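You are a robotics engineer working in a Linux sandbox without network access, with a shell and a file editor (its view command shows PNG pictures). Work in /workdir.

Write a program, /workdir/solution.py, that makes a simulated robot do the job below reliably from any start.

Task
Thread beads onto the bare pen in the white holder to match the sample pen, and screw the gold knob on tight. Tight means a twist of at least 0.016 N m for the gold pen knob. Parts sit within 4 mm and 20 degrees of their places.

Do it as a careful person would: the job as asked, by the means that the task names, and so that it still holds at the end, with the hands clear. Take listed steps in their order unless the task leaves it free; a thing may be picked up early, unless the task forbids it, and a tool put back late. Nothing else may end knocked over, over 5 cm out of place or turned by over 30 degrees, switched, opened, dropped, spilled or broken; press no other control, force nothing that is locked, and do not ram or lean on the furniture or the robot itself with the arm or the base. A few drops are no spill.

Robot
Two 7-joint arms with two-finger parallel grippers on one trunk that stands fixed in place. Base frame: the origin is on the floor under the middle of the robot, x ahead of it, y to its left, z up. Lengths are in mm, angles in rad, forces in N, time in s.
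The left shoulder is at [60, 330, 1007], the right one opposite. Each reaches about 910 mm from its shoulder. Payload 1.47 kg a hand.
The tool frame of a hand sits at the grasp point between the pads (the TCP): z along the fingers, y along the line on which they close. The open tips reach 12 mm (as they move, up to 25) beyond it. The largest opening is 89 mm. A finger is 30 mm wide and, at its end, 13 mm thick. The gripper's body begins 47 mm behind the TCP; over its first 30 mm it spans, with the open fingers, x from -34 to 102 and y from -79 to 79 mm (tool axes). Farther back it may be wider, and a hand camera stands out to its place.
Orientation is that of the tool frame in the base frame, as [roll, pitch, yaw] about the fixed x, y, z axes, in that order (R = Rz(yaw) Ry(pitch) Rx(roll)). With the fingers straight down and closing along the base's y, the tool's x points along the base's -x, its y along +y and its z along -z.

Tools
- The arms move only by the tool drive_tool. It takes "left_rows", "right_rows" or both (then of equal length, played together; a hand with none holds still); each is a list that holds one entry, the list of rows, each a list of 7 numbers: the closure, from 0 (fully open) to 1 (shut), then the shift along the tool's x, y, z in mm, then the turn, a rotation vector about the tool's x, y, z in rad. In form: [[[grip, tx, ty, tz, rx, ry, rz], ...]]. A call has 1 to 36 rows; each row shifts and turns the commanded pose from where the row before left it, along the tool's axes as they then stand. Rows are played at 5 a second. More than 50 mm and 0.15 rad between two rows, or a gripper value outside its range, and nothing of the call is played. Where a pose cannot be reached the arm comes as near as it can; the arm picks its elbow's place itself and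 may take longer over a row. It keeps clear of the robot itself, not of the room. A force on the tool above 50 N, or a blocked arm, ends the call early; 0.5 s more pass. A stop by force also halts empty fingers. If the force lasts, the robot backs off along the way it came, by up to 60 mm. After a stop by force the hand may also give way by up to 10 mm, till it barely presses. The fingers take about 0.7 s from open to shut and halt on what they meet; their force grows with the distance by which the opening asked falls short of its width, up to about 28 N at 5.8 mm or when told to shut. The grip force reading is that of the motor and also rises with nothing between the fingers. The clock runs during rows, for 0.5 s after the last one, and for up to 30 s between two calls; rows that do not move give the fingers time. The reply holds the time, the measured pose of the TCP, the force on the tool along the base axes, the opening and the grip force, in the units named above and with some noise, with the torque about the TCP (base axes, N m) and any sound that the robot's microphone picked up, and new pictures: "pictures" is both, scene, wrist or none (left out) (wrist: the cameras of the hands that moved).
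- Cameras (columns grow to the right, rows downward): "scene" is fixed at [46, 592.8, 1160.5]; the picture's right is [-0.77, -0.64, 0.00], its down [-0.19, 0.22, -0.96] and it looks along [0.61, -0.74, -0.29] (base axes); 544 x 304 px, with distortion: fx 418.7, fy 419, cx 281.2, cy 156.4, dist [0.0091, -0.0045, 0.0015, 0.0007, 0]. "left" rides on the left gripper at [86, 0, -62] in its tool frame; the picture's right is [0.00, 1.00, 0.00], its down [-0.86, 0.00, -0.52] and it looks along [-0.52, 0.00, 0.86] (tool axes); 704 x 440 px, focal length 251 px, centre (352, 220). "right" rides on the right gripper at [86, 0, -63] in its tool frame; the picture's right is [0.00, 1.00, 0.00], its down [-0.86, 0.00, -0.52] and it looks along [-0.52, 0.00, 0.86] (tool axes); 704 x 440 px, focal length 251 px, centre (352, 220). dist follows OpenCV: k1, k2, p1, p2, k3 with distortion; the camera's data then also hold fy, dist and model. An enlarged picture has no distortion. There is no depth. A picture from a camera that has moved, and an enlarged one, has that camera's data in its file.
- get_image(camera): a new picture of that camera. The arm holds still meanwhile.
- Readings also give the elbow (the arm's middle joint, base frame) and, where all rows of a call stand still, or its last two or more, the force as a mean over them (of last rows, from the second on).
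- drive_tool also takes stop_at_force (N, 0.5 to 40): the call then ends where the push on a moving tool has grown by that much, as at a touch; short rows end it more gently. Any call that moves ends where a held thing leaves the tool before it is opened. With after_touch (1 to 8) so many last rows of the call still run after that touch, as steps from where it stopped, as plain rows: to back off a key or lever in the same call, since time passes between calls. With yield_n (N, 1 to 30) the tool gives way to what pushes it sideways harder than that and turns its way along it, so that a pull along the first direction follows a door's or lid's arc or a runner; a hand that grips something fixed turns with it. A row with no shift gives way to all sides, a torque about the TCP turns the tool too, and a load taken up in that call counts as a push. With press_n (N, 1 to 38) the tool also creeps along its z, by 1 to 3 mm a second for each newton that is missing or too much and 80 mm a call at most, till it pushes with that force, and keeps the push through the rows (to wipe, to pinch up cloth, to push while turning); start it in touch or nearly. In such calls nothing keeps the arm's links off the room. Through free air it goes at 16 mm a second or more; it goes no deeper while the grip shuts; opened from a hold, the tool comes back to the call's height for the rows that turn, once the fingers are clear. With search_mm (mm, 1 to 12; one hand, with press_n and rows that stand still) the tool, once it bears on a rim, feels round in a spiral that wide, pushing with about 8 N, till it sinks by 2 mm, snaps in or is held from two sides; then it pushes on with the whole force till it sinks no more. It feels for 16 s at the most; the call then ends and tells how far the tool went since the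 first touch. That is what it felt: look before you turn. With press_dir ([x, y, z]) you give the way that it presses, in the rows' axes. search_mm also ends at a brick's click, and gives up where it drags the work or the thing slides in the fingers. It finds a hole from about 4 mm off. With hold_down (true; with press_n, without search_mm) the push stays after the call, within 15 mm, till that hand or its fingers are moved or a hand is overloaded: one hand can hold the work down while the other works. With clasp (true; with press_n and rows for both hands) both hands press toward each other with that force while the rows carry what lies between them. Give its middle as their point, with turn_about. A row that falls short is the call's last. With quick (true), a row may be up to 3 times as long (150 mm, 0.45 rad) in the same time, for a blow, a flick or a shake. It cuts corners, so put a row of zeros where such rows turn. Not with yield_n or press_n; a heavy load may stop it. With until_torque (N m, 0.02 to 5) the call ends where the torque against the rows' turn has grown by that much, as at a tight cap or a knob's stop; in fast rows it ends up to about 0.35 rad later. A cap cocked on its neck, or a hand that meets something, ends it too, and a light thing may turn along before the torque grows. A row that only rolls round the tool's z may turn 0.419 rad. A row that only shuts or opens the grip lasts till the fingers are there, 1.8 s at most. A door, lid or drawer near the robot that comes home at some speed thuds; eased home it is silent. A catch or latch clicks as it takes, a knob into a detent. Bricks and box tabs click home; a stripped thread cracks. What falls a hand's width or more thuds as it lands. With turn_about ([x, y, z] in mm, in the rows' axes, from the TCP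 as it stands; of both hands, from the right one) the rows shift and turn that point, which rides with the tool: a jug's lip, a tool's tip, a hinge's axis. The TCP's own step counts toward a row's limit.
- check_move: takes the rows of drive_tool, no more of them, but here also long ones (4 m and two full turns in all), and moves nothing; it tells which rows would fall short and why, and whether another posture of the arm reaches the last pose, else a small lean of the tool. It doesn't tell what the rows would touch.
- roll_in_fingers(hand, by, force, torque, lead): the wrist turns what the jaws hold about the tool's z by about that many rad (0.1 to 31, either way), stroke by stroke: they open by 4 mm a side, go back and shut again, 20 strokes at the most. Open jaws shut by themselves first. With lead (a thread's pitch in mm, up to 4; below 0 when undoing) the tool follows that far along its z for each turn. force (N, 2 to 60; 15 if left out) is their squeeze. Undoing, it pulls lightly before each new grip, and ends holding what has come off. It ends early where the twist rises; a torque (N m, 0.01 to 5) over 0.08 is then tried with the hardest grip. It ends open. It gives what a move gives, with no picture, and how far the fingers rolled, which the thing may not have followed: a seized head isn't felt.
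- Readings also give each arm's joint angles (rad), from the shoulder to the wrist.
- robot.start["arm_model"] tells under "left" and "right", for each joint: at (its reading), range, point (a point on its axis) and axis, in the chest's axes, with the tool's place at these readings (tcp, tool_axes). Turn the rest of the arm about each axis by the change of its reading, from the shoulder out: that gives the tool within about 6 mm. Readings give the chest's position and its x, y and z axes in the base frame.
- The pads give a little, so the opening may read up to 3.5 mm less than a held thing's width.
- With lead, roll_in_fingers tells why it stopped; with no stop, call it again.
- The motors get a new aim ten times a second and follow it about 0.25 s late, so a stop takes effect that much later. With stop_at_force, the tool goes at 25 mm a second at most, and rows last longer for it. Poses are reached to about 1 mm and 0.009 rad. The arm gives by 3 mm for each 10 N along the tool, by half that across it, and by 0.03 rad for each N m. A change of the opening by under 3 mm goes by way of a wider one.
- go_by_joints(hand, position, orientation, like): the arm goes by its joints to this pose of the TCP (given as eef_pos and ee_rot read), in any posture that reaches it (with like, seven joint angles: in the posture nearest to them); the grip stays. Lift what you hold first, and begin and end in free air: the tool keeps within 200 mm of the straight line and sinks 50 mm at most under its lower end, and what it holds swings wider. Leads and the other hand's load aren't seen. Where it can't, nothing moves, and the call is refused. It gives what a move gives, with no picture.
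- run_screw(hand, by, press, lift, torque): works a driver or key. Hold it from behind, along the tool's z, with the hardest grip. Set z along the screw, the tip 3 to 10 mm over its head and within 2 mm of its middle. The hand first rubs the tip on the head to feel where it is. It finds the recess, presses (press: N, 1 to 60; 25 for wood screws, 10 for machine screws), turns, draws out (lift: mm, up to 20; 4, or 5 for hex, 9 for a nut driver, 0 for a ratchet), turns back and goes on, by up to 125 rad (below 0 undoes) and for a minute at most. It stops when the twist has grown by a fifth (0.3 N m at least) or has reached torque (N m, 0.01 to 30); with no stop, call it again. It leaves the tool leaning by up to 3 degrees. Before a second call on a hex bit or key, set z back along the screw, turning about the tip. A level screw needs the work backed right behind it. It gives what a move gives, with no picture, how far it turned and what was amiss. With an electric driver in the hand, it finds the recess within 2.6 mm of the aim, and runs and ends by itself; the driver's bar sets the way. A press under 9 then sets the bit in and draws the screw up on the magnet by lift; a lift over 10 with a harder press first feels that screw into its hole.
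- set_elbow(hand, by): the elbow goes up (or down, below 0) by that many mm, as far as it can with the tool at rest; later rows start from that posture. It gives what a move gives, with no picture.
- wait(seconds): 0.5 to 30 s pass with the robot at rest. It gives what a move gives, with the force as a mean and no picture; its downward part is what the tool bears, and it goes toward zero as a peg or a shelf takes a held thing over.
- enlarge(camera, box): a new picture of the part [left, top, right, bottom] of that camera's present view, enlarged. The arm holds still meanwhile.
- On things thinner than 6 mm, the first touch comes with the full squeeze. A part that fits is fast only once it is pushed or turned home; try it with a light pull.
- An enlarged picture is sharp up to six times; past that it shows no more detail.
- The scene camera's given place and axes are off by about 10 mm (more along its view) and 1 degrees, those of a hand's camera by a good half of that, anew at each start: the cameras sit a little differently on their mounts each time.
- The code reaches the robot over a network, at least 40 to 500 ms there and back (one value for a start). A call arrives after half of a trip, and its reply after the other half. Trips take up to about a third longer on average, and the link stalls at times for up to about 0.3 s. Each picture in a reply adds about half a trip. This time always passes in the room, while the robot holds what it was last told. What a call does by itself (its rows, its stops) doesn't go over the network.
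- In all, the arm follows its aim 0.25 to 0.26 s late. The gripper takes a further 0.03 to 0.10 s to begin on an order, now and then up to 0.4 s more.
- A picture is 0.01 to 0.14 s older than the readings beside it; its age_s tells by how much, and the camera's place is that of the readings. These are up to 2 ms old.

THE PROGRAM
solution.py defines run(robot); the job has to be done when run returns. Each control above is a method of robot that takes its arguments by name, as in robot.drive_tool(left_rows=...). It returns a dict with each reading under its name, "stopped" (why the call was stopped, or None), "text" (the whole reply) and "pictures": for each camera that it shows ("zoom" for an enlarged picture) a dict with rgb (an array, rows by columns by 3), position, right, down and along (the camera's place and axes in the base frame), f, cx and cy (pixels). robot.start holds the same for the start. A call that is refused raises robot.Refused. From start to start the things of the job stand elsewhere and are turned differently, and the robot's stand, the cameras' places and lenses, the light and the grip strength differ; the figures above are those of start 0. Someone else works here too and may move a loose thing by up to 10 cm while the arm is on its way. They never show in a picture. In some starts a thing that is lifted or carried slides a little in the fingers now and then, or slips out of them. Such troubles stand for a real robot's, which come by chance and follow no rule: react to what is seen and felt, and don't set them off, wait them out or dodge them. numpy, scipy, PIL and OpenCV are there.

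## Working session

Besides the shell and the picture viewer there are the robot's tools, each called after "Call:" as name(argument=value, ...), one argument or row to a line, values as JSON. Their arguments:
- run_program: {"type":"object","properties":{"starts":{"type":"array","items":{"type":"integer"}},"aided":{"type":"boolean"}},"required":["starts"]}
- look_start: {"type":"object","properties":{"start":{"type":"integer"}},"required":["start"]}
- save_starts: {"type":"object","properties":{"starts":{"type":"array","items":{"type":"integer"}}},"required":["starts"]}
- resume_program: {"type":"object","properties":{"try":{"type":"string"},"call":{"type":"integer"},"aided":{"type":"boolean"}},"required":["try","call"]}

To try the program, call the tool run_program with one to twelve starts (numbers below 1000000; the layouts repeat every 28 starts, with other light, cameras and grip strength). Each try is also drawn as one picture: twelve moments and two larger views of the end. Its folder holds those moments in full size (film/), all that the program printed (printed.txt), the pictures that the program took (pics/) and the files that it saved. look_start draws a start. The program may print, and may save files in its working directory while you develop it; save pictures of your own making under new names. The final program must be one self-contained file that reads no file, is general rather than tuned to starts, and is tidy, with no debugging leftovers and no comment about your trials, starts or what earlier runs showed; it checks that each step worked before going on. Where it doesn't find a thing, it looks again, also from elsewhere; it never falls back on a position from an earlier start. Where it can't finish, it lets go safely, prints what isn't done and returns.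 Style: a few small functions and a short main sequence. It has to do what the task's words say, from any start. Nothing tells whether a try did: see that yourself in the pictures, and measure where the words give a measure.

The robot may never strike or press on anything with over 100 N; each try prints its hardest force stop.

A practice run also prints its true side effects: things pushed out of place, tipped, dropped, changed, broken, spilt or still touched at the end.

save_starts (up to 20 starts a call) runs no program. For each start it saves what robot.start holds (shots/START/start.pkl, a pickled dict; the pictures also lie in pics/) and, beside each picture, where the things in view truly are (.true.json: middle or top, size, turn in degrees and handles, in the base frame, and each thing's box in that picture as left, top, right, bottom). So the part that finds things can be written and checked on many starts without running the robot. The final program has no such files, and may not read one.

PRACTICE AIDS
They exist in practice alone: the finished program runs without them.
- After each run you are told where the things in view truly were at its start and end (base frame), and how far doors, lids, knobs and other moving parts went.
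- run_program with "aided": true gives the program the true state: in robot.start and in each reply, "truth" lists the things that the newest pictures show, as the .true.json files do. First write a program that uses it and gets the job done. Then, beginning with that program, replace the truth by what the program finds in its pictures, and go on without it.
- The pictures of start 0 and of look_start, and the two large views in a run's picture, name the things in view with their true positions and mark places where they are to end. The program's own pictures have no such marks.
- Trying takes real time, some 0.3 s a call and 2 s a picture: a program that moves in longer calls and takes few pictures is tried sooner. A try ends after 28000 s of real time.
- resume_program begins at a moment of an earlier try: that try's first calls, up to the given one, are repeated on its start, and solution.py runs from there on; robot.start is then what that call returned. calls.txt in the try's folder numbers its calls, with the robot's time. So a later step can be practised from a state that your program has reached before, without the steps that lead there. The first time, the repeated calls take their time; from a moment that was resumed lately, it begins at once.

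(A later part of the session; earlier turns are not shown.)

```bash
cd /workdir && sed -n 450,880p solution.py
```

```text
    knob, value = winner(*climb(at_knob(1), p, R, 0.25 * free, 0, 8))
    R = turn_onto(pen.axis, unit(knob.p - pen.p)) @ pen.R @ rot(rng.uniform(-1.1, 0.3, (1500, 1)) * UP)
    p, R = np.tile(knob.p, (1500, 1)), rot(rng.normal(0, 0.02, (1500, 3)) * (1 - UP)) @ R
    p, R = best(3, *climb(whole(2), *best(12, p, R, whole(4)(p, R)), 0, [0.01, 0.01, 0.05], 6))
    pose, _ = winner(*climb(whole(1), p, R, 0, [0.003, 0.003, 0.02], 8))
    return pose.shifted(-KNOB_Z * pose.axis) if value > 2 * KNOB.shape.radius else None


def beads_on(pen, view, top):
    """The kinds of the beads on a pen from the bottom up to a height, read as bands of colour on its near side."""
    toward = unit(np.cross(pen.axis, np.cross(view.eye - pen.p, pen.axis)))
    frame = np.array([np.cross(pen.axis, toward), toward, pen.axis])
    strip = grid(np.arange(-4, 4.1), [7], np.arange(COLLAR_Z + 3, top, 0.5)).reshape(9, -1, 3)
    light = sample(view.light, view.pixels(pen.p + strip @ frame))
    labels = np.argmax([likeness(light, kind.colour).mean(0) for kind in BEADS], 0)
    bands = [k for k, run in groupby(cv2.medianBlur(np.uint8([labels]), 5)[0]) if len(list(run)) >= 7]
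    return [BEADS[k] for k, _ in groupby(bands)]


# ---------------------------------------------------------------- finding things on the table

class TopView:
    """Several views laid onto a level plane; only what lies in that plane comes out sharp."""
    STEP = 1.5

    def __init__(self, views, height, wider=0):
        self.plane = table_points(self.STEP, height, wider)
        layers = np.array([sample(view.light, view.pixels(self.plane), np.nan) for view in views])
        seen = np.isfinite(layers[..., :1])
        weights = seen * np.array([unit(view.eye - self.plane)[..., 2:] ** 4 for view in views], np.float32)
        shares = weights / (weights.sum(0) + 0.1)
        self.field = sum(share * np.nan_to_num(edge_field(layer)) for share, layer in zip(shares, layers))
        layers.sort(0)
        count = seen.sum(0, keepdims=True)
        self.light = np.nan_to_num(sum(np.take_along_axis(layers, k, 0)[0] for k in ((count - 1) // 2, count // 2)) / 2)

    def outline(self, corners, blur=1.0):
        """For each place, how well the polygon (corners as complex numbers) round it follows edges."""
        reach = int(abs(corners).max() / self.STEP) + 4
        kernel = np.zeros((2 * reach + 1, 2 * reach + 1), complex)
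        for start, end in zip(corners, np.roll(corners, 1)):
            line = np.linspace(start, end, int(abs(end - start) * 2) + 1) / self.STEP
            direction = np.exp(2j * (np.pi / 2 - np.angle(end - start)))
            np.add.at(kernel, (np.int32(line.real + reach + 0.5), np.int32(line.imag + reach + 0.5)), direction)
        kernel /= abs(kernel).sum()
        return sum(cv2.filter2D(self.field[..., k], -1, cv2.GaussianBlur(part, (0, 0), blur), borderType=0)
                   for k, part in enumerate((kernel.real, kernel.imag)))

    def peaks(self, scores, count, apart):
        """The highest peaks of a stack of score maps: their places, layers and scores."""
        score = np.max(scores, 0)
        around = np.ones((2 * int(apart / self.STEP) + 1,) * 2)
        i, j = np.nonzero((score == cv2.dilate(score, around)) & (score > 0))
        order = np.argsort(-score[i, j])[:count]
        i, j = i[order], j[order]
        return self.plane[i, j], np.argmax(scores, 0)[i, j], score[i, j]

    def rectangles(self, half, turns, count):
        """The likeliest places and turns of a rectangle with these half sides."""
        corners = np.array([[1, 1], [-1, 1], [-1, -1], [1, -1]]) * half @ [1, 1j]
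        p, layer, _ = self.peaks([self.outline(corners * np.exp(1j * turn)) for turn in turns], count, 35)
        return p, rot(turns[layer, None] * UP)


def find_board(views):
    p, R = TopView(views, BOARD).rectangles(BOARD_HALF, np.radians(np.arange(-20, 20, 1)), 1)
    return Pose(p[0], R[0])


def table_grey(views):
    """The commonest colour of the table beside and behind the board."""
    board, points = find_board(views), table_points(4, TABLE)
    points = points[(abs(off_board(board, points) - 100) < 85) & (points[..., 0] > board.p[0] - BOARD_HALF[0])]
    light = np.vstack([sample(view.light, view.pixels(points), np.nan) for view in views])
    light = light[np.isfinite(light[:, 0])]
    grey = np.median(light, 0)
    for _ in range(8):
        grey = np.average(light, 0, np.exp(-(length(tint(light - grey)) / 0.08) ** 2))
    return grey


def fit_pen(filled, views, p, R):
    """The pose of a pen whose holder's top lies at p, upright or leaning, and how well the views bear it out."""
    rough, fine = (fit_of(pen_shape(filled), views, blur) for blur in (2, 1))
    leaning = rot(grid(*[np.arange(-0.3, 0.31, 0.05)] * 2, [0])) @ R
    seeds = p - 22 * leaning[:, :, 2], leaning
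    seeds = best(1, *climb(rough, *best(3, *seeds, rough(*seeds)), 2.5, 0.03, 8))
    p, R, values = climb(fine, *seeds, 1, 0.012)
    return winner(p, R, values + 3 * fit_of(pen_shape(filled, holder=False), views, 1)(p, R))


def find_pens(views, filled):
    """The pen in the white holder, with beads up to a height, and the sample pen in the dark one."""
    top = TopView(views, BOARD + 20)
    p, R = top.rectangles((35, 35), np.radians(np.arange(0, 90, 5)), 7)
    poses, values = zip(*[fit_pen(filled, views, *place) for place in zip(p, R)])
    dark, white = sorted(np.argsort(values)[-2:],
                         key=lambda i: np.median(top.light[length((top.plane - p[i])[..., :2]) < 33]))
    return poses[white], fit_pen(FULL, views, p[dark], R[dark])[0]


def spots(kind, views, tops, board, spread):
    """Where this kind of part may lie, within about so far of the board; the likeliest place first."""
    circle = kind.shape.radius * 0.9 * np.exp(2j * np.pi * np.arange(24) / 24)
    near = np.exp(-(off_board(board, tops[0].plane) / spread) ** 2)
    colour = np.array([cv2.GaussianBlur(likeness(top.light, kind.colour), (0, 0), 2) * near for top in tops])
    p, layer, score = tops[0].peaks([top.outline(circle) for top in tops] * colour, 40, 8)
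    p[:, 2] = np.array([top.plane[0, 0, 2] for top in tops])[layer]
    p = p[score > 0.25 * score[0]]
    weight = sample(colour.max(0), (p - tops[0].plane[0, 0])[:, 1::-1] / TopView.STEP)
    p, _, values = climb(fit_of(kind.shape, views, 0.7), p, spun(len(p)), 2, [0, 0, 0.4], 7, 10)
    return p[np.argsort(-values * weight)]

# ---------------------------------------------------------------- the arms

OPEN = 88.9                     # the gripper's largest opening
CLEAR = 952.0                   # a height at which the hand passes over the pens
EYE = np.array([86, 0, -62])    # the camera in the tool frame
NEAREST, FARTHEST = 260, 638    # usable distances from a shoulder to its wrist
PEEK = 55                       # height over a grasp from which the part is looked at once more
LIMB = 55                       # radius of wrist and forearm


def hand_boxes(opening):
    """Low and high corners of boxes that cover the hand's +y half: pad, finger, links, knuckle, body, camera."""
    y, tip = opening / 2, 25 - max(opening - 20, 0) ** 2 / 365
    return np.array([[[-15, y - 2, tip - 40], [15, y + 6, tip]], [[-8, y, tip - 40], [8, y + 13, tip - 6]],
                     [[-14, y, -45], [14, y + 31, tip - 40]], [[-7, 0, -87], [7, 86, -43]],
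                     [[-28, 0, -90], [28, 50, -46]], [[-38, 0, -200], [38, 50, -90]],
                     [[-57, 0, -120], [0, 17, -80]], [[0, 0, -125], [108, 13, -65]]])


def box_points(boxes, count=2):
    """Points of both halves of these boxes of the hand; `count` of them along each edge in x."""
    half = np.vstack([grid(np.linspace(*box[:, 0], count), box[:, 1], box[:, 2]) for box in boxes])
    return np.vstack([half, half * [1, -1, 1]])


class Arm:
    """One arm. `pose` is where its hand reads to be, `aim` where it was last told to be."""

    def __init__(self, robot, side):
        self.robot, self.side, self.sign = robot, side, 1 if side == "left" else -1
        self.shoulder = np.array([60, 330 * self.sign, 1007])
        self.rest = Pose(np.array([380, 480 * self.sign, 1080]), lean(0, 10))
        self.opening = OPEN     # what the fingers are told with the next rows
        self.read(robot.start)
        self.first_pose = self.pose
        self.mount = self.grey = self.other = self.taken_at = None

    def read(self, reply, aim=None):
        self.pose = Pose(np.array(reply[f"{self.side}_eef_pos"]),
                         Rotation.from_euler("xyz", reply[f"{self.side}_ee_rot"]).as_matrix())
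        self.width = reply[f"{self.side}_grip_width"]
        aim = aim or self.pose
        self.aim = Pose(self.pose.p + np.clip(aim.p - self.pose.p, -0.7, 0.7),
                        self.pose.R @ rot(np.clip(rotvec(self.pose.R.T @ aim.R), -0.0045, 0.0045)))

    # -- reach and room; these take many hand poses at once

    def wrist(self, p, R):
        flange, along = p - 247 * R[..., 2], R[..., 2]
        return flange + 76 * unit(np.cross(along, np.cross(self.shoulder - flange, along)))

    def stretch(self, p, R):
        """The distance from the shoulder to the wrist."""
        return length(self.wrist(p, R) - self.shoulder)

    def bearings(self, p, R):
        """The direction from the shoulder to the wrist, and the hand's heading against it."""
        outward = (self.wrist(p, R) - self.shoulder) @ [1, 1j, 0]
        return np.angle(outward), np.angle(R[..., 1] @ [1j, -1, 0] / outward)

    def fold(self, p, R):
        """How much steeper the hand points than the forearm. Well below zero the wrist may flip over."""
        reach = self.wrist(p, R) - self.shoulder
        forearm = np.arccos(np.minimum(length(reach) / 650, 1)) - np.arcsin(unit(reach)[..., 2]) + 0.15
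        return np.arctan2(-R[..., 2, 2], (R[..., 2] * unit(reach * (1 - UP))).sum(-1)) - forearm

    def lifted(self, p, R, level=CLEAR):
        """The places straight above at which hand and wrist are over a level."""
        hand = p[..., 2] + (R[..., 2, :] @ box_points(hand_boxes(30)).T).min(-1)
        return p + np.maximum(level - np.minimum(hand, self.wrist(p, R)[..., 2] - LIMB), 0)[..., None] * UP

    def room(self, p, R, balls, opening):
        """The least gap between the balls and the hand or forearm, as a share of the gap that is wished for."""
        local = (balls[:, :3] - p[:, None]) @ R
        local[..., 1] = abs(local[..., 1])
        gaps = [(box_distance(local, *box) - balls[:, 3]) / (4 if box[1, 2] > 0 else 10) for box in hand_boxes(opening)]
        wrist = self.wrist(p, R)
        bend = np.sqrt(np.maximum(325 ** 2 - self.stretch(p, R) ** 2 / 4, 0))
        elbow = (wrist + self.shoulder) / 2 + 0.6 * bend[:, None] * UP
        gaps += [(length(balls[:, :3] - point[:, None]) - balls[:, 3] - LIMB) / 20
                 for point in (p - 230 * R[..., 2], *np.linspace(wrist, elbow, 7))]
        return np.min(gaps, (0, 2))

    def effort(self, p, R, balls, opening):
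        """How hard each pose is to come down to among the balls; infinite where it cannot be done."""
        stretch = np.array([self.stretch(p, R), self.stretch(self.lifted(p, R), R)])
        roll = abs(self.bearings(p, R)[1])
        lowest = p[:, 2] + (R[:, 2] @ box_points(hand_boxes(opening)[2:]).T).min(1)
        within = (stretch.min(0) > NEAREST) & (stretch.max(0) < FARTHEST) & (roll < 2.7) & (lowest > BOARD + 10)
        room = np.zeros(len(p))
        for some in np.array_split(np.flatnonzero(within), within.sum() // 400 + 1):
            room[some] = self.room(p[some], R[some], balls, opening)
        strains = [(1 - room) * 4.5, roll / 1.2, (stretch.max(0) - 570) / 25, -(self.fold(p, R) + 0.05) / 0.15]
        return np.where(room > 0.25, (np.maximum(strains, 0) ** 2).sum(0), np.inf)

    # -- moving

    def play(self, rows, goal, **limits):
        """Play rows that lead to the goal. False if the hand was stopped or fell short."""
        start, way = self.aim.p, unit(goal.p - self.aim.p)
        rows = [[float(np.clip(1 - self.opening / OPEN, 0, 1)), *map(float, row)] for row in rows]
        for first in range(0, len(rows), 36):
            reply = self.robot.drive_tool(**{f"{self.side}_rows": [rows[first:first + 36]]}, **limits)
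            self.read(reply, goal)
            if reply["stopped"]:
                self.read(reply, Pose(start + way * ((self.pose.p - start) @ way), self.pose.R))
                return False
        return length(self.pose.p - goal.p) < 5 and angle_between(self.pose.R, goal.R) < 0.05

    def move(self, *goals, step=35, **limits):
        """Go in straight lines through the goals."""
        rows = []
        for start, goal in zip((self.aim, *goals), goals):
            change = start.inverse() @ goal
            turn = rotvec(change.R)
            count = int(max(length(change.p) / step, length(turn) / (0.44 if limits.get("quick") else 0.14)) + 0.99)
            rows += [[*rot(-turn * k / count) @ change.p / count, *turn / count] for k in range(count)]
        return not rows or self.play(rows, goals[-1], **limits)

    def feel(self, start, way, distances, force=2.5):
        """Go slowly to these distances from a pose along a way. False if the hand met something."""
        return self.move(*[start.shifted(distance * way) for distance in distances], step=4.5, stop_at_force=force)

    def land(self, pose, short=2.5):
        """Come down to a pose from above, the last stretch by feel. False if it is stopped more than a little short."""
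        self.move(pose.shifted(PEEK * UP), pose.shifted(22 * UP))
        if not self.feel(pose, UP, (8, 5, 3, 2, 1, 0)):
            if self.pose.p[2] > pose.p[2] + short:
                return False
            self.move(self.aim.shifted(0.7 * UP))
        return True

    def set_width(self, width):
        self.opening = width
        self.play([[0] * 6], self.aim)

    def holds(self, kind):
        return abs(self.width - kind.width) < 3.3

    def load(self):
        """The mean downward force on the hand."""
        return -np.mean([self.robot.wait(seconds=0.5)[f"{self.side}_force"][2] for _ in range(5)])

    def drawn_in(self, pose):
        """The pose, moved toward the shoulder if the arm would be stretched there."""
        while self.stretch(pose.p, pose.R) > FARTHEST - 18:
            pose = pose.shifted(10 * unit((self.shoulder - pose.p) * (1 - UP)))
        return pose

    def way_up(self, pose):
        """The pose lifted over the pens, and a higher one from which the arm may swing by its joints."""
        low, high = (Pose(self.lifted(pose.p, pose.R, level), pose.R) for level in (CLEAR, CLEAR + 45))
        return low, self.drawn_in(high)

    def swing(self, goal):
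        """Rise, swing over the pens by the joints (or, with a part, in a line) and come down. False if it fails."""
        self.move(*self.way_up(self.aim))
        low, high = self.way_up(goal)
        outward, roll = self.bearings(high.p, high.R)
        orientation = Rotation.from_matrix(high.R).as_euler("xyz").tolist()
        posture = [float(-self.sign * outward), 0, 0, 1.5, 0, 0.8, float(self.sign * roll)]
        try:
            self.robot.go_by_joints(hand=self.side, position=high.p.tolist(), orientation=orientation, like=posture)
            self.read(self.robot.wait(seconds=0.5), high)
        except self.robot.Refused:
            if not (self.taken_at and abs(roll - self.bearings(self.aim.p, self.aim.R)[1]) < 2.5 and self.move(high)):
                return False
        return length(high.p - goal.p) < 1 or self.move(low, goal)

    def park(self):
        return length(self.pose.p - self.rest.p) < 10 or self.swing(self.rest)

    def travel(self, goal):
        """Swing to the goal with the other arm out of the way; by way of the rest pose if need be."""
        return self.other.park() and (self.swing(goal) or self.park() and self.swing(goal))

    # -- seeing

    def picture(self, box):
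        return self.robot.enlarge(camera=self.side, box=[int(edge) for edge in box])["pictures"]["zoom"]

    def zoom(self, point, factor=6):
        """An enlarged view round a point."""
        first = self.robot.start["pictures"][self.side]
        pixel = Camera(first, self.mount).pixels((self.first_pose @ self.pose.inverse() @ Pose(point)).p)
        size = np.array(first["rgb"].shape[1::-1])
        corner = np.clip(pixel - size / factor / 2, 0, size - size / factor).round()
        return View(self.picture(np.r_[corner, corner + (size / factor).round()]), self.mount, self.grey)


# ---------------------------------------------------------------- the desk and where the hands go on it

# Hand poses (x, y, z, heading, tilt) from which the left camera sees the table; the right one's are mirrored.
SURVEY = [(500, 220, 1060, -10, 35), (620, 340, 1050, -75, 42), (680, 170, 1040, -60, 20),
          (560, 40, 1050, 15, 22), (470, 60, 1050, -25, 45)]
PLAY = 12       # the fingers come down this much wider than a part
SNUG = 6        # and this much where room is short
WIDE = 50       # their opening between two strokes on the knob
TILTS = [-90, -20, -10, *range(0, 56, 5), 65, 75, 80, 90]   # of a hand against a hole (degrees)
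SIDES = [-12.4, -11, -8, -4, 0, 4, 8, 11, 12.4]             # of a part from the pads' middle
DRAG = 55       # how far a part that no hand can grip is drawn
DETOUR = 16     # the effort at which it pays to set a part aside and take it anew


def stack_top(beads):
    return COLLAR_Z + sum(kind.shape.height for kind in beads)


class Desk:
    """The two arms and what is known of the things on the desk."""

    def __init__(self, robot):
        self.arms = left, right = Arm(robot, "left"), Arm(robot, "right")
        left.other, right.other = right, left
        self.threaded, self.spots = [], {}
        self.board = self.pen = self.sample = None

    def overviews(self, wider):
        """Views of the table, each time from slightly other places. The first ones calibrate the cameras."""
        views = []
        for arm in self.arms:
            pictures = []
            for x, y, z, heading, tilt in SURVEY:
                aside = 0 if arm.mount is None else wider + rng.uniform(-25, 25)
                if arm.travel(Pose(np.array([x, arm.sign * (y + aside), z]), lean(arm.sign * heading, tilt))):
                    pictures.append(arm.picture([100, 0, 604, 315]))
            if len(pictures) < 3:
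                raise GiveUp(f"the {arm.side} hand cannot look over the table")
            if arm.mount is None:
                arm.mount = calibrate(pictures)
                arm.grey = table_grey([View(picture, arm.mount) for picture in pictures])
            views += [View(picture, arm.mount, arm.grey) for picture in pictures]
        return views

    def survey(self, kinds=(), pens=False, wider=0):
        """Look for these kinds of parts afresh; if asked, also for the board and the pens, or farther to the sides."""
        views = self.overviews(wider)
        if pens:
            self.board = find_board(views)
            self.pen, self.sample = find_pens(views, stack_top(self.threaded))
        tops = [TopView(views, support + 7, wider) for support in (TABLE, BOARD) if kinds]
        self.spots.update({kind: spots(kind, views, tops, self.board, 220 + wider) for kind in kinds})

    def obstacles(self, but=None):
        parts = [[*places[0], kind.shape.radius + 1] for kind, places in self.spots.items() if kind is not but]
        return np.vstack([pen_balls(self.pen, stack_top(self.threaded)), pen_balls(self.sample), *parts])

    def hidden(self, point, eyes):
        """For each eye: whether a pen stands between it and the point."""
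        offs = np.array([pen.at(z) - point for pen in (self.pen, self.sample) for z in range(30, 190, 10)])
        offs = offs[length(offs[:, :2]) > 40]
        return length(np.cross(unit(eyes - point)[:, None], offs)).min(1) < 20

    def views_of(self, point, slant, tilt, factor):
        """Views of a point from above, slanting by so many degrees; each is taken from another side."""
        headings = np.arange(-120, 121, 30)
        R = lean(headings, tilt)
        away = rot(np.radians(headings)[:, None] * UP) @ [-np.tan(np.radians(slant)), 0, 1]
        eyes = point + away * (1020 + (R[0] @ EYE)[2] - point[2])
        p = eyes - R @ EYE
        costs = np.array([arm.effort(p, R, self.obstacles(), OPEN) + 9 * self.hidden(point, eyes)
                          + length(arm.pose.p - point) / 200 for arm in self.arms])
        for which, i in zip(*np.unravel_index(np.argsort(costs, None), costs.shape)):
            arm = self.arms[which]
            if np.isfinite(costs[which, i]) and arm.travel(Pose(p[i], R[i])):
                yield arm.zoom(point, factor)


def round_rod(pen, held, height):
    """Hand poses in steps of 10 degrees round a pen that bring a held part onto its axis at this height."""
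    R = pen.R @ rot(np.radians(np.arange(0, 360, 10))[:, None] * UP) @ held.R.T
    return pen.at(height) - R @ held.p, R


def pad_room(desk, kind, p, axis):
    """The gap between the pads and the threaded beads when a part held at p, along this axis, is on the rod."""
    overhang = (p * axis).sum(-1) + 15 * abs(axis[..., 0]) - 25 * axis[..., 2] - kind.shape.height / 2
    return TIP_Z - (0 if kind is KNOB else 9) - overhang - stack_top(desk.threaded)


def rod_efforts(desk, arm, kind, held):
    """How hard it is to thread a held part from each side. The camera has to see it from above."""
    p, R = round_rod(desk.pen, held, TIP_Z - 15)
    in_sight = held.axis[2] < -0.15 and held.axis[0] > -0.45 and abs(held.axis[1]) < 0.3
    fits = pad_room(desk, kind, held.p, held.axis) > -1
    return arm.effort(p, R, pen_balls(desk.sample), 34) + (0 if in_sight and fits else np.inf)


def in_hand(tilt):
    """A part's pose in a hand that leans by so much against its hole, with the TCP on the hole's axis."""
    R = lean(0, tilt).T
    return Pose(-R[:, 2] * 11 / max(abs(R[0, 2]), 11 / 19), R)


def underside(kind, part):
    return part.p[2] + (kind.shape.points @ part.R[2]).min()


def grasps(kind, part, board):
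    """Hand poses on a part with the pads just clear of the ground.

    Gives p, R, the tilt against the hole, the margin for error and whether the pads close on corners."""
    across = kind.first + 90 + np.arange(0, 360, 30 if kind.grips == 6 else 360 / kind.grips)
    heading, flip, tilt, side = grid(across, [0] if kind is KNOB else [0, 180], TILTS, SIDES).T
    R = part.R @ lean(heading, tilt + flip)
    if abs(kind.shape.height - kind.width) < 2.5:   # it can be fetched from any side, to be set down and taken anew
        turn, slope, offset = grid(range(0, 360, 10), [0, 15, 30, 45, 55], SIDES).T
        R = np.r_[R, lean(np.angle(part.axis @ [1, 1j, 0], deg=True) + turn, slope)]
        tilt, side = np.r_[tilt, 0 * turn + 90], np.r_[side, offset]
    keep = (R[:, 2, 2] < -0.55) & (abs(R[:, 2, 1]) < 0.5)
    R, tilt, side = R[keep], tilt[keep], side[keep]
    p = part.p - side[:, None] * R[..., 0] - 18 * R[..., 2]
    tips = box_points(hand_boxes(kind.width + PLAY)[:2], 9) @ R.transpose(0, 2, 1)
    for _ in range(2):
        points = p[:, None] + tips
        ground = np.maximum(np.where(off_board(board, points) > 1.5, TABLE, BOARD), underside(kind, part))
        p = p + R[..., 2] * (np.maximum(ground + 1 - points[..., 2], 0).max(1) / R[:, 2, 2])[:, None]
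    points = p[:, None] + tips
```

```bash
cd /workdir && sed -n 880,1310p solution.py
```

```text
    points = p[:, None] + tips
    from_edge = np.where(points[..., 2] < BOARD, off_board(board, points), np.inf).min(1)
    hold = np.min([25 - ((part.p - p) * R[..., 2]).sum(1), 15 - abs(side), from_edge + 1.5], 0)
    return p, R, tilt, hold, np.ptp(kind.shape.points @ part.R.T @ R[..., 1].T, axis=0) > kind.width + 1.5


def cheapest(arms, costs, p, R):
    """The arm and the pose with the least cost, or None. There is a row of costs for each arm."""
    if not np.isfinite(costs).any():
        return None
    which, i = np.unravel_index(np.argmin(costs), np.shape(costs))
    return arms[which], Pose(p[i], R[i])


def grasp_costs(desk, kind, part, failed=(), stay=None, detour=DETOUR):
    """Hand poses on a part and, for each arm, how ill they suit both taking and threading it. Gives costs, p, R.

    Grasps like the failed ones are shunned, and those near the present pose of the arm `stay` are liked."""
    p, R, tilt, hold, corners = grasps(kind, part, desk.board)
    costs = 2 * np.maximum(6 - hold, 0) ** 1.3 + abs(tilt - 10) / 15 + 5 * abs(R[:, 2, 1]) + 7 * corners
    costs = np.where(hold > np.where(corners | (kind.grips == 36), 2.5, 0.5), costs, np.inf)
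    costs += 6 * desk.hidden(part.p, p + R @ EYE + PEEK * UP) + abs(((part.p - p) * R[..., 0]).sum(1)) / 8
    costs += sum(4 * (R[..., 1] @ grasp.R[:, 1]) ** 10 + 6 * (length(p - grasp.p) < 2.5) for grasp in failed)
    held, hole = np.einsum("ni,nij->nj", part.p - p, R), part.axis @ R
    fits = pad_room(desk, kind, held, hole * -np.sign(hole[:, 2:])) > 2
    totals = []
    for arm in desk.arms:
        at_rod = np.array([min(rod_efforts(desk, arm, kind, in_hand(angle)).min(), detour) for angle in TILTS])
        total = costs + np.where(fits, at_rod[np.searchsorted(TILTS, tilt)], detour)
        if stay:
            total += 4 * (angle_between(R, stay.pose.R) if arm is stay else 2)
        usable = np.isfinite(total)
        total[usable] += np.minimum(*[arm.effort(p[usable], R[usable], desk.obstacles(but=kind), kind.width + play)
                                      + PLAY - play for play in (PLAY, SNUG)])
        totals.append(total)
    return totals, p, R


def plan_grasp(desk, kind, part, failed, stay=None):
    return cheapest(desk.arms, *grasp_costs(desk, kind, part, failed, stay))


def crowding(desk, kind, places, axes=UP):
    """How poor these places are for a part: near things or the board's edge, or far or facing away from the arm."""
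    balls = desk.obstacles(but=kind)
    gaps = length(places[:, None, :2] - balls[:, :2]) - balls[:, 3]
    from_edge = abs((abs((places - desk.board.p) @ desk.board.R)[:, :2] - BOARD_HALF).max(1))
    home = min((arm.shoulder for arm in desk.arms), key=lambda point: length(point - desk.pen.p)) - places
    far = np.min([length(arm.shoulder - places) for arm in desk.arms], 0)
    return (15 * np.exp(-gaps / np.where(balls[:, 2] > BOARD + 15, 50, 20)).max(1) + 10 * np.exp(-from_edge / 15)
            + length(home) / 40 + np.maximum(far - 720, 0) / 5 - 8 * (axes * unit(home)).sum(-1))


def plan_set_down(desk, arm, kind, held):
    """The hand pose that sets a held part down on the board, lying as it did, where it can well be taken anew."""
    part = arm.taken_at @ held
    x, y, turn = grid(range(-70, 71, 20), range(-140, 141, 20), np.radians(range(-150, 181, 30))).T
    places = desk.board.p + np.c_[x, y, 0 * x + part.p[2] - underside(kind, part)] @ desk.board.R.T
    R = rot(turn[:, None] * UP) @ arm.taken_at.R
    p = places - R @ held.p
    costs = arm.effort(p, R, desk.obstacles(but=kind), kind.width + PLAY) + crowding(desk, kind, places, R @ held.axis)
    some = np.argsort(costs)[:80:4]
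    anew = [np.min(grasp_costs(desk, kind, Pose(p[i], R[i]) @ held, detour=99)[0], initial=199) for i in some]
    return cheapest([arm], [costs[some] + anew], p[some], R[some])


def plan_drag(desk, kind, part):
    """How to draw a part into the open with one finger of the open hand, set beside it or pressed on its top.

    Gives the arm, its first pose, the way and how far (mm) to press down, or None."""
    points = part.p + kind.shape.points @ part.R.T
    ground, top = points[:, 2].min(), points[points[:, 2] > points[:, 2].max() - 1].mean(0)
    heading, tilt, side, turn = grid(range(0, 360, 5), range(0, 56, 5), [-1, 1], range(-45, 360, 45)).T
    R, beside = lean(heading, tilt), turn < 0
    inward = side[:, None] * R[..., 1]
    way = (rot(np.radians(np.maximum(turn, 0))[:, None] * UP) @ inward[..., None])[..., 0]
    flank = np.r_[part.p[:2], ground + 1] - 4 * np.cross(R[..., 1], UP) - (kind.shape.radius + 3) * inward
    p = np.where(beside[:, None], flank, top - 3 * UP + 3 * inward) + OPEN / 2 * inward - R @ [-15, 0, 12]
    tips = p[:, None] + box_points(hand_boxes(OPEN)[:1], 5) @ R.transpose(0, 2, 1)
    swept = np.hstack([tips, tips + DRAG * way[:, None]])
    low = np.where(swept[..., 2] < BOARD + 0.5, off_board(desk.board, swept), np.inf).min(1) < 2
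    climbs = (ground < BOARD - 1) & (off_board(desk.board, part.p + (DRAG + 10) * way) < 5)
    costs = sum(crowding(desk, kind, part.p + k * way) for k in (DRAG / 3, DRAG)) / 2 + 25 * ~beside
    totals = np.tile(np.where(low | climbs, np.inf, costs), (2, 1))
    for (arm, total), k in product(zip(desk.arms, totals), (0, DRAG / 2, DRAG)):
        ok = np.isfinite(total)
        total[ok] += arm.effort(p[ok] + k * way[ok], R[ok], desk.obstacles(but=kind), OPEN) / 2
    plan, i = cheapest(desk.arms, totals, p, R), totals.min(0).argmin()
    return plan and (*plan, way[i], 0 if beside[i] else 1.5)


def plan_strokes(desk, knob):
    """The arm, its first pose on the knob and the angle (rad) through which it can turn the knob at a time."""
    options = []
    for arm, tilt in product(desk.arms, range(0, 61, 5)):
        p, R = round_rod(knob, in_hand(tilt), 0)
        effort = arm.effort(p, R, pen_balls(desk.sample), WIDE)
        for first, steps in product(range(36), range(2, 25)):
            cost = effort[first - np.arange(steps + 1)].max() + 150 / steps + tilt / 6
            options.append((cost, arm, Pose(p[first], R[first]), np.radians(10 * steps)))
    cost, *plan = min(options, key=lambda option: option[0])
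    if not np.isfinite(cost):
        raise GiveUp("no hand can turn the knob")
    return plan


# ---------------------------------------------------------------- the job

GAP = 8                             # between a held part and the rod's tip before threading
NUDGES = [0, -1.4, 1.4, 2.8, -2.8]  # where the hole is tried, along the camera's heading
PITCH, THREAD = 0.7, 4.2            # pitch and length of the knob's thread
TIGHT, GENTLE = 0.05, 0.03          # the torque (N m) that the knob is brought to, and the step (rad) near the end
PRESS = 3                           # how much deeper the hand aims while it turns the knob, to keep the holder down


def read_beads(desk, which):
    """The beads of the desk's "pen" or "sample" from the bottom up; they have to fill the rod."""
    for _ in range(2):
        pen = getattr(desk, which)
        for view in islice(desk.views_of(pen.at(110), 45, 50, 2.5), 4):
            order = beads_on(pen, view, TIP_Z - 12)
            if len(set(order)) == len(order) and 3 < TIP_Z - stack_top(order) < 12:
                return order
        desk.survey(pens=True)
    raise GiveUp(f"no full row of beads was seen on the {which}")


def find(desk, kind):
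    """A close view of a loose part and its pose in that view."""
    for count, strictness, wider in ((3, 1, 0), (7, 1, 0), (8, 1, 250), (10, 0.87, 0), (10, 0.87, 280), (12, 0.75, 0)):
        if count > 3:
            desk.survey([kind], wider=wider)
        for place in desk.spots[kind][:count]:
            for view in islice(desk.views_of(place, 25, 35, 6), 1):
                if pose := locate(kind, view, place, strictness):
                    desk.spots[kind] = pose.p[None]
                    return view, pose
    raise GiveUp(f"the {kind.name} was not found")


def approach(desk, kind, failed):
    """Bring a hand over a part and look again. Gives the arm, the grasp and the part's pose, or None."""
    sightings = [find(desk, kind)]
    part = at_rest(kind, sightings, desk.board)
    plan = plan_grasp(desk, kind, part, failed)
    for _ in range(3):
        if not plan:
            return drag(desk, kind, part)
        arm, grasp = plan
        failed.append(grasp)
        arm.opening = kind.width + 30
        if not arm.travel(grasp.shifted(PEEK * UP)):
            return None
        view = arm.zoom(part.p)
        if not (pose := locate(kind, view, part.p, 0.7)):
            return None
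        sightings.append((view, pose))
        part = at_rest(kind, sightings, desk.board)
        plan = plan_grasp(desk, kind, part, failed[:-1], stay=arm)
        if plan and plan[0] is arm and angle_between(plan[1].R, grasp.R) < 0.3:
            return *plan, part
    return None


def drag(desk, kind, part):
    """Draw a part that no hand can grip out of its corner with one finger."""
    if not (plan := plan_drag(desk, kind, part)):
        return desk.survey([kind], pens=True)
    arm, start, way, press = plan
    arm.opening = OPEN
    if arm.travel(start.shifted(PEEK * UP)) and arm.land(start, 2.5 + 2 * press):
        arm.feel(arm.aim.shifted(-press * UP), way, range(0, DRAG, 3), force=4 + 2 * press)
        desk.spots[kind] = (part.p + max((arm.pose.p - start.p) @ way - 3, 0) * way)[None]
        arm.move(arm.aim.shifted(3 * UP - 4 * way * (not press)))


def grip(desk, arm, grasp, kind, part):
    """Come down on a part and grip it. Gives its pose in the hand, or None."""
    roomy = arm.room(grasp.p[None], grasp.R[None], desk.obstacles(but=kind), kind.width + PLAY)[0] > 0.45
    arm.opening = opening = kind.width + (PLAY if roomy else SNUG)
    if not arm.land(grasp):
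        return None
    arm.set_width(kind.width - 5)
    if not arm.holds(kind):
        arm.set_width(max(opening, arm.width + SNUG))
        return None
    arm.taken_at = arm.aim
    held = arm.pose.inverse() @ part
    upside_down = kind is not KNOB and held.axis[2] > 0
    return Pose(held.p * [1, 0, 1], held.R @ rot([np.pi * upside_down, 0, 0]))


def set_down(arm, pose):
    """Set what the hand holds down with the hand at this pose, or else by feel where it was taken."""
    if arm.taken_at and arm.width > arm.opening + 1.5:
        if arm.travel(pose.shifted(PEEK * UP)):
            arm.land(pose)
        else:
            arm.move(arm.way_up(arm.aim)[0], arm.way_up(Pose(arm.taken_at.p, arm.aim.R))[0])
            arm.feel(arm.aim, -UP, [arm.aim.p[2] - TABLE])
        arm.set_width(arm.width + PLAY)
    arm.taken_at = None


def pick(desk, kind, failed):
    """Take a part in a way that lets it be threaded. Gives the arm and the part's pose in its hand."""
    for _ in range(8):
        if not (over := approach(desk, kind, failed)):
            continue
        arm, grasp, part = over
        if not (held := grip(desk, arm, grasp, kind, part)):
            continue
        if np.isfinite(rod_efforts(desk, arm, kind, held).min()):
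            return arm, held
        _, spot = plan_set_down(desk, arm, kind, held) or (arm, grasp)
        set_down(arm, spot)
        desk.spots[kind] = (spot @ held).p[None]
        failed.clear()
    raise GiveUp(f"the {kind.name} could not be picked up")


def find_tip(desk, arm, kind, held):
    """Carry a part over the bare pen and set the pen's place by its tip. Gives a hand pose there, or None."""
    for attempt in range(5):
        efforts = rod_efforts(desk, arm, kind, held)
        if not np.isfinite(efforts.min()):
            break
        p, R = round_rod(desk.pen, held, TIP_Z + 25)
        i = np.argmin(efforts + 2 * attempt * rng.random(len(p)))
        over, aside = Pose(arm.lifted(p[i], R[i]), R[i]), R[i, :, 1]
        views = []
        for go, side in ((arm.travel, -50), (arm.move, 50)):
            if not (go(arm.drawn_in(over.shifted(side * aside + 35 * np.cross(aside, UP)))) and arm.holds(kind)):
                break
            views.append(arm.zoom(desk.pen.at(TIP_Z)))
        if not arm.holds(kind):
            return None
        if len(views) == 2 and (tip := rod_tip(views, desk.pen)) is not None:
            desk.pen = desk.pen.shifted(tip - desk.pen.at(TIP_Z))
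            return over
        if len(views) == 2 and attempt % 2:
            desk.survey(pens=True)
    return None


def on_axis(hand, pen, held, height):
    """The pose nearest to that of the hand which has the held part upright on the pen's axis."""
    R = turn_onto(hand.R @ held.axis, pen.axis) @ hand.R
    return Pose(pen.at(height) - R @ held.p, R)


def line_ups(desk, kind):
    """Fetch a part and line it up over the rod, again and again until the caller is content.

    Yields the arm and the hand pose at which the part's lower end is level with the tip."""
    level, failed = TIP_Z + kind.shape.height / 2, []
    for _ in range(6):
        arm, held = pick(desk, kind, failed)
        nudges = list(NUDGES)
        for _ in range(7):
            if not (nudges and (over := find_tip(desk, arm, kind, held))):
                break
            arm.move(over, on_axis(over, desk.pen, held, level + GAP))
            if not arm.holds(kind):
                break
            guess = arm.pose @ held
            seen = arm.pose.inverse() @ follow(kind, arm.zoom(guess.p, 5), guess)
            if seen.axis @ held.axis < 0.99 or pad_room(desk, kind, seen.p, seen.axis) < -1:
                held = seen     # it has turned or slid in the fingers
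                continue
            start = on_axis(arm.aim, desk.pen, seen, level)
            start = start.shifted(nudges.pop(0) * np.cross(start.R[:, 1], desk.pen.axis))
            arm.move(start.shifted(5 * desk.pen.axis))
            if not arm.holds(kind):
                break
            yield arm, start
            if not arm.taken_at:
                break
            arm.move(start.shifted(GAP * desk.pen.axis), step=8)
        set_down(arm, arm.taken_at)
    raise GiveUp(f"the {kind.name} could not be put on the rod")


def release(arm, kind, pen):
    """Let go of a part on the rod and draw the hand up along the pen."""
    arm.set_width(kind.width + PLAY)
    arm.taken_at = None
    arm.move(arm.aim.shifted(45 * pen.axis), step=23)


def carries(desk, kind):
    """Whether the bare pen shows this bead on top of those threaded before."""
    views = islice(desk.views_of(desk.pen.at(110), 45, 50, 2.5), 4)
    return any(kind in beads_on(desk.pen, view, stack_top(desk.threaded + [kind]))[-2:] for view in views)


def thread_bead(desk, kind):
    """Slide a bead onto the rod by feel, let it go and see that it is there."""
    depth = min(kind.shape.height + 15, TIP_Z - stack_top(desk.threaded) - 4)
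    for arm, start in line_ups(desk, kind):
        arm.feel(start, -desk.pen.axis, np.r_[-3:5:1.2, np.linspace(7, depth, 6)], force=3.5)
        if (start.p - arm.pose.p) @ desk.pen.axis > 7 or not arm.holds(kind):
            release(arm, kind, desk.pen)
            if carries(desk, kind):
                break
    desk.threaded.append(kind)
    del desk.spots[kind]


def arc(knob, hand, angle, step, press=0.0):
    """The poses of a hand that turns clockwise about the knob's axis, down its thread and so much deeper."""
    local = knob.inverse() @ hand
    return [knob @ Pose(-(press + PITCH * turn / (2 * np.pi)) * UP, rot(-turn * UP)) @ local
            for turn in np.linspace(0, angle, int(abs(angle) / step) + 2)]


def turn_between(before, after, axis, period=2 * np.pi):
    """How far something has turned clockwise about an axis."""
    return (rotvec(before.R @ after.R.T) @ axis + 0.4) % period - 0.4


def start_knob(desk):
    """Set the knob on the rod and turn it till a light pull no longer lifts it off."""
    for arm, start in line_ups(desk, KNOB):
        pen, own_load = desk.pen, arm.load()
        arm.feel(start, -pen.axis, np.r_[-3:10:0.7])
        arm.move(*arc(pen, arm.aim, 0.2, 0.05))
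        seated = arm.aim
        caught = not arm.feel(seated, pen.axis, np.r_[0.6:6:0.6], force=3) or arm.load() > own_load + 1.5
        if caught and arm.holds(KNOB):
            arm.move(seated.shifted(0.7 * pen.axis))
            return release(arm, KNOB, pen)


def knob_grips(desk):
    """Take hold of the knob for one stroke after the other, each time where the pen is seen to stand.

    Yields the arm, the angle through which it can turn and the step (rad) at which it does so smoothly."""
    for _ in range(4):
        knob = Pose(desk.pen.at(KNOB_Z), desk.pen.R)
        arm, first, sweep = plan_strokes(desk, knob)
        step = 0.3 / (1 + 3.5 * length(first.axis + knob.axis))
        grasp, last = knob.inverse() @ first, arc(knob, first, sweep, step)[-1]
        arm.opening = WIDE
        ready = arm.travel(last.shifted(22 * knob.axis)) and arm.feel(last, knob.axis, (4, 2, 0))
        while ready:
            views = [arm.zoom(desk.pen.at(110), 2)]
            arm.move(*arc(knob, first, turn_between(first, arm.aim, knob.axis), 2 * step)[::-1], quick=True)
            if not (pen := track(desk.pen, views + [arm.zoom(desk.pen.at(110), 2)])):
                break
            desk.pen, knob = pen, Pose(pen.at(KNOB_Z), turn_onto(knob.axis, pen.axis) @ knob.R)
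            first = knob @ grasp
            arm.move(first)
            arm.set_width(KNOB.width - 7)
            if ready := arm.holds(KNOB):
                yield arm, sweep, step
            arm.set_width(WIDE)
            knob = Pose(desk.pen.at(KNOB_Z), knob.R)
            first = knob @ grasp
        desk.survey(pens=True)


def twist(arm, pen, angle, step, torque):
    """Turn the gripped knob clockwise. False if it stopped the hand with this torque."""
    way = arc(pen, arm.aim, angle, step, PRESS)
    return arm.move(*way, way[-1].shifted(PRESS * pen.axis), quick=step > GENTLE, until_torque=torque)


def put_back(arm, pen, angle, step, shift):
    """Lift the pen a little by its tight knob and set it down shifted, and turned anticlockwise by this angle."""
    first = arm.aim
    arm.set_width(WIDE)
    arm.move(*arc(pen, first, angle, 2 * step), quick=True)
    arm.set_width(KNOB.width - 7)
    arm.feel(arm.aim, pen.axis, [11], force=10)
    arm.move(*arc(pen, first, angle, 0.05, -11)[::-1], first.shifted(11 * pen.axis + shift), step=4)
    arm.feel(first.shifted(shift), pen.axis, np.r_[10:-2:-1])
    twist(arm, pen.shifted(shift), 0.2, GENTLE, TIGHT)


def tighten_knob(desk, stood):
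    """Turn the knob down its thread, then gently on until it keeps stopping the hand or taking the holder along.

    Past the thread's end a weak grip may slip instead. The holder is left about as it stood."""
    to_go, askew, stops = 2 * np.pi * THREAD / PITCH - 1.5, 0.0, 0
    before, turned, gentle, free = stood, 0.0, False, True
    for arm, sweep, step in islice(knob_grips(desk), 80):
        pen, hand = desk.pen, arm.aim
        along, shift = turn_between(before, pen, pen.axis, np.pi / 2), (stood.p - pen.p) * (1 - UP)
        to_go, askew = to_go - max(turned - along, 0), askew + along
        stops = stops + 1 if gentle and (not free or along > 0.6 * turned) else stops * (to_go < -1.8)
        if stops >= (2 if turned - along < 0.1 or to_go < -2.2 else 4):
            if askew > 0.3 or length(shift) > 35:
                put_back(arm, pen, np.clip(askew + 0.1, 0, sweep), step, shift * (length(shift) > 25))
            return release(arm, KNOB, pen)
        if gentle := to_go < 0.2:
            free = twist(arm, pen, min(sweep, 0.3 if stops else 0.7), GENTLE, TIGHT)
        else:
            free = twist(arm, pen, min(sweep, to_go), step, 4 * TIGHT)
        before, turned = pen, turn_between(hand, arm.pose, pen.axis)
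    raise GiveUp("the knob did not come tight")


def leave(desk):
    """Set down whatever a hand still holds and draw both hands clear."""
    for arm in desk.arms:
        set_down(arm, arm.taken_at)
        if arm.opening < KNOB.width:
            arm.set_width(KNOB.width + PLAY)
        arm.park()


def run(robot):
    desk = Desk(robot)
    left_to_do = "threading the beads and screwing the knob on"
    try:
        desk.survey(BEADS + [KNOB], pens=True)
        order = read_beads(desk, "sample")
        for kind in order:
            thread_bead(desk, kind)
        left_to_do, stood = "screwing the knob on", desk.pen
        start_knob(desk)
        tighten_knob(desk, stood)
        left_to_do = "matching the sample"
        if read_beads(desk, "pen") != order:
            raise GiveUp("the pen shows other beads")
    except (GiveUp, robot.Refused) as reason:
        print(f"Not done: {left_to_do} ({reason}). Beads threaded: {len(desk.threaded)}.")
    finally:
        leave(desk)
```

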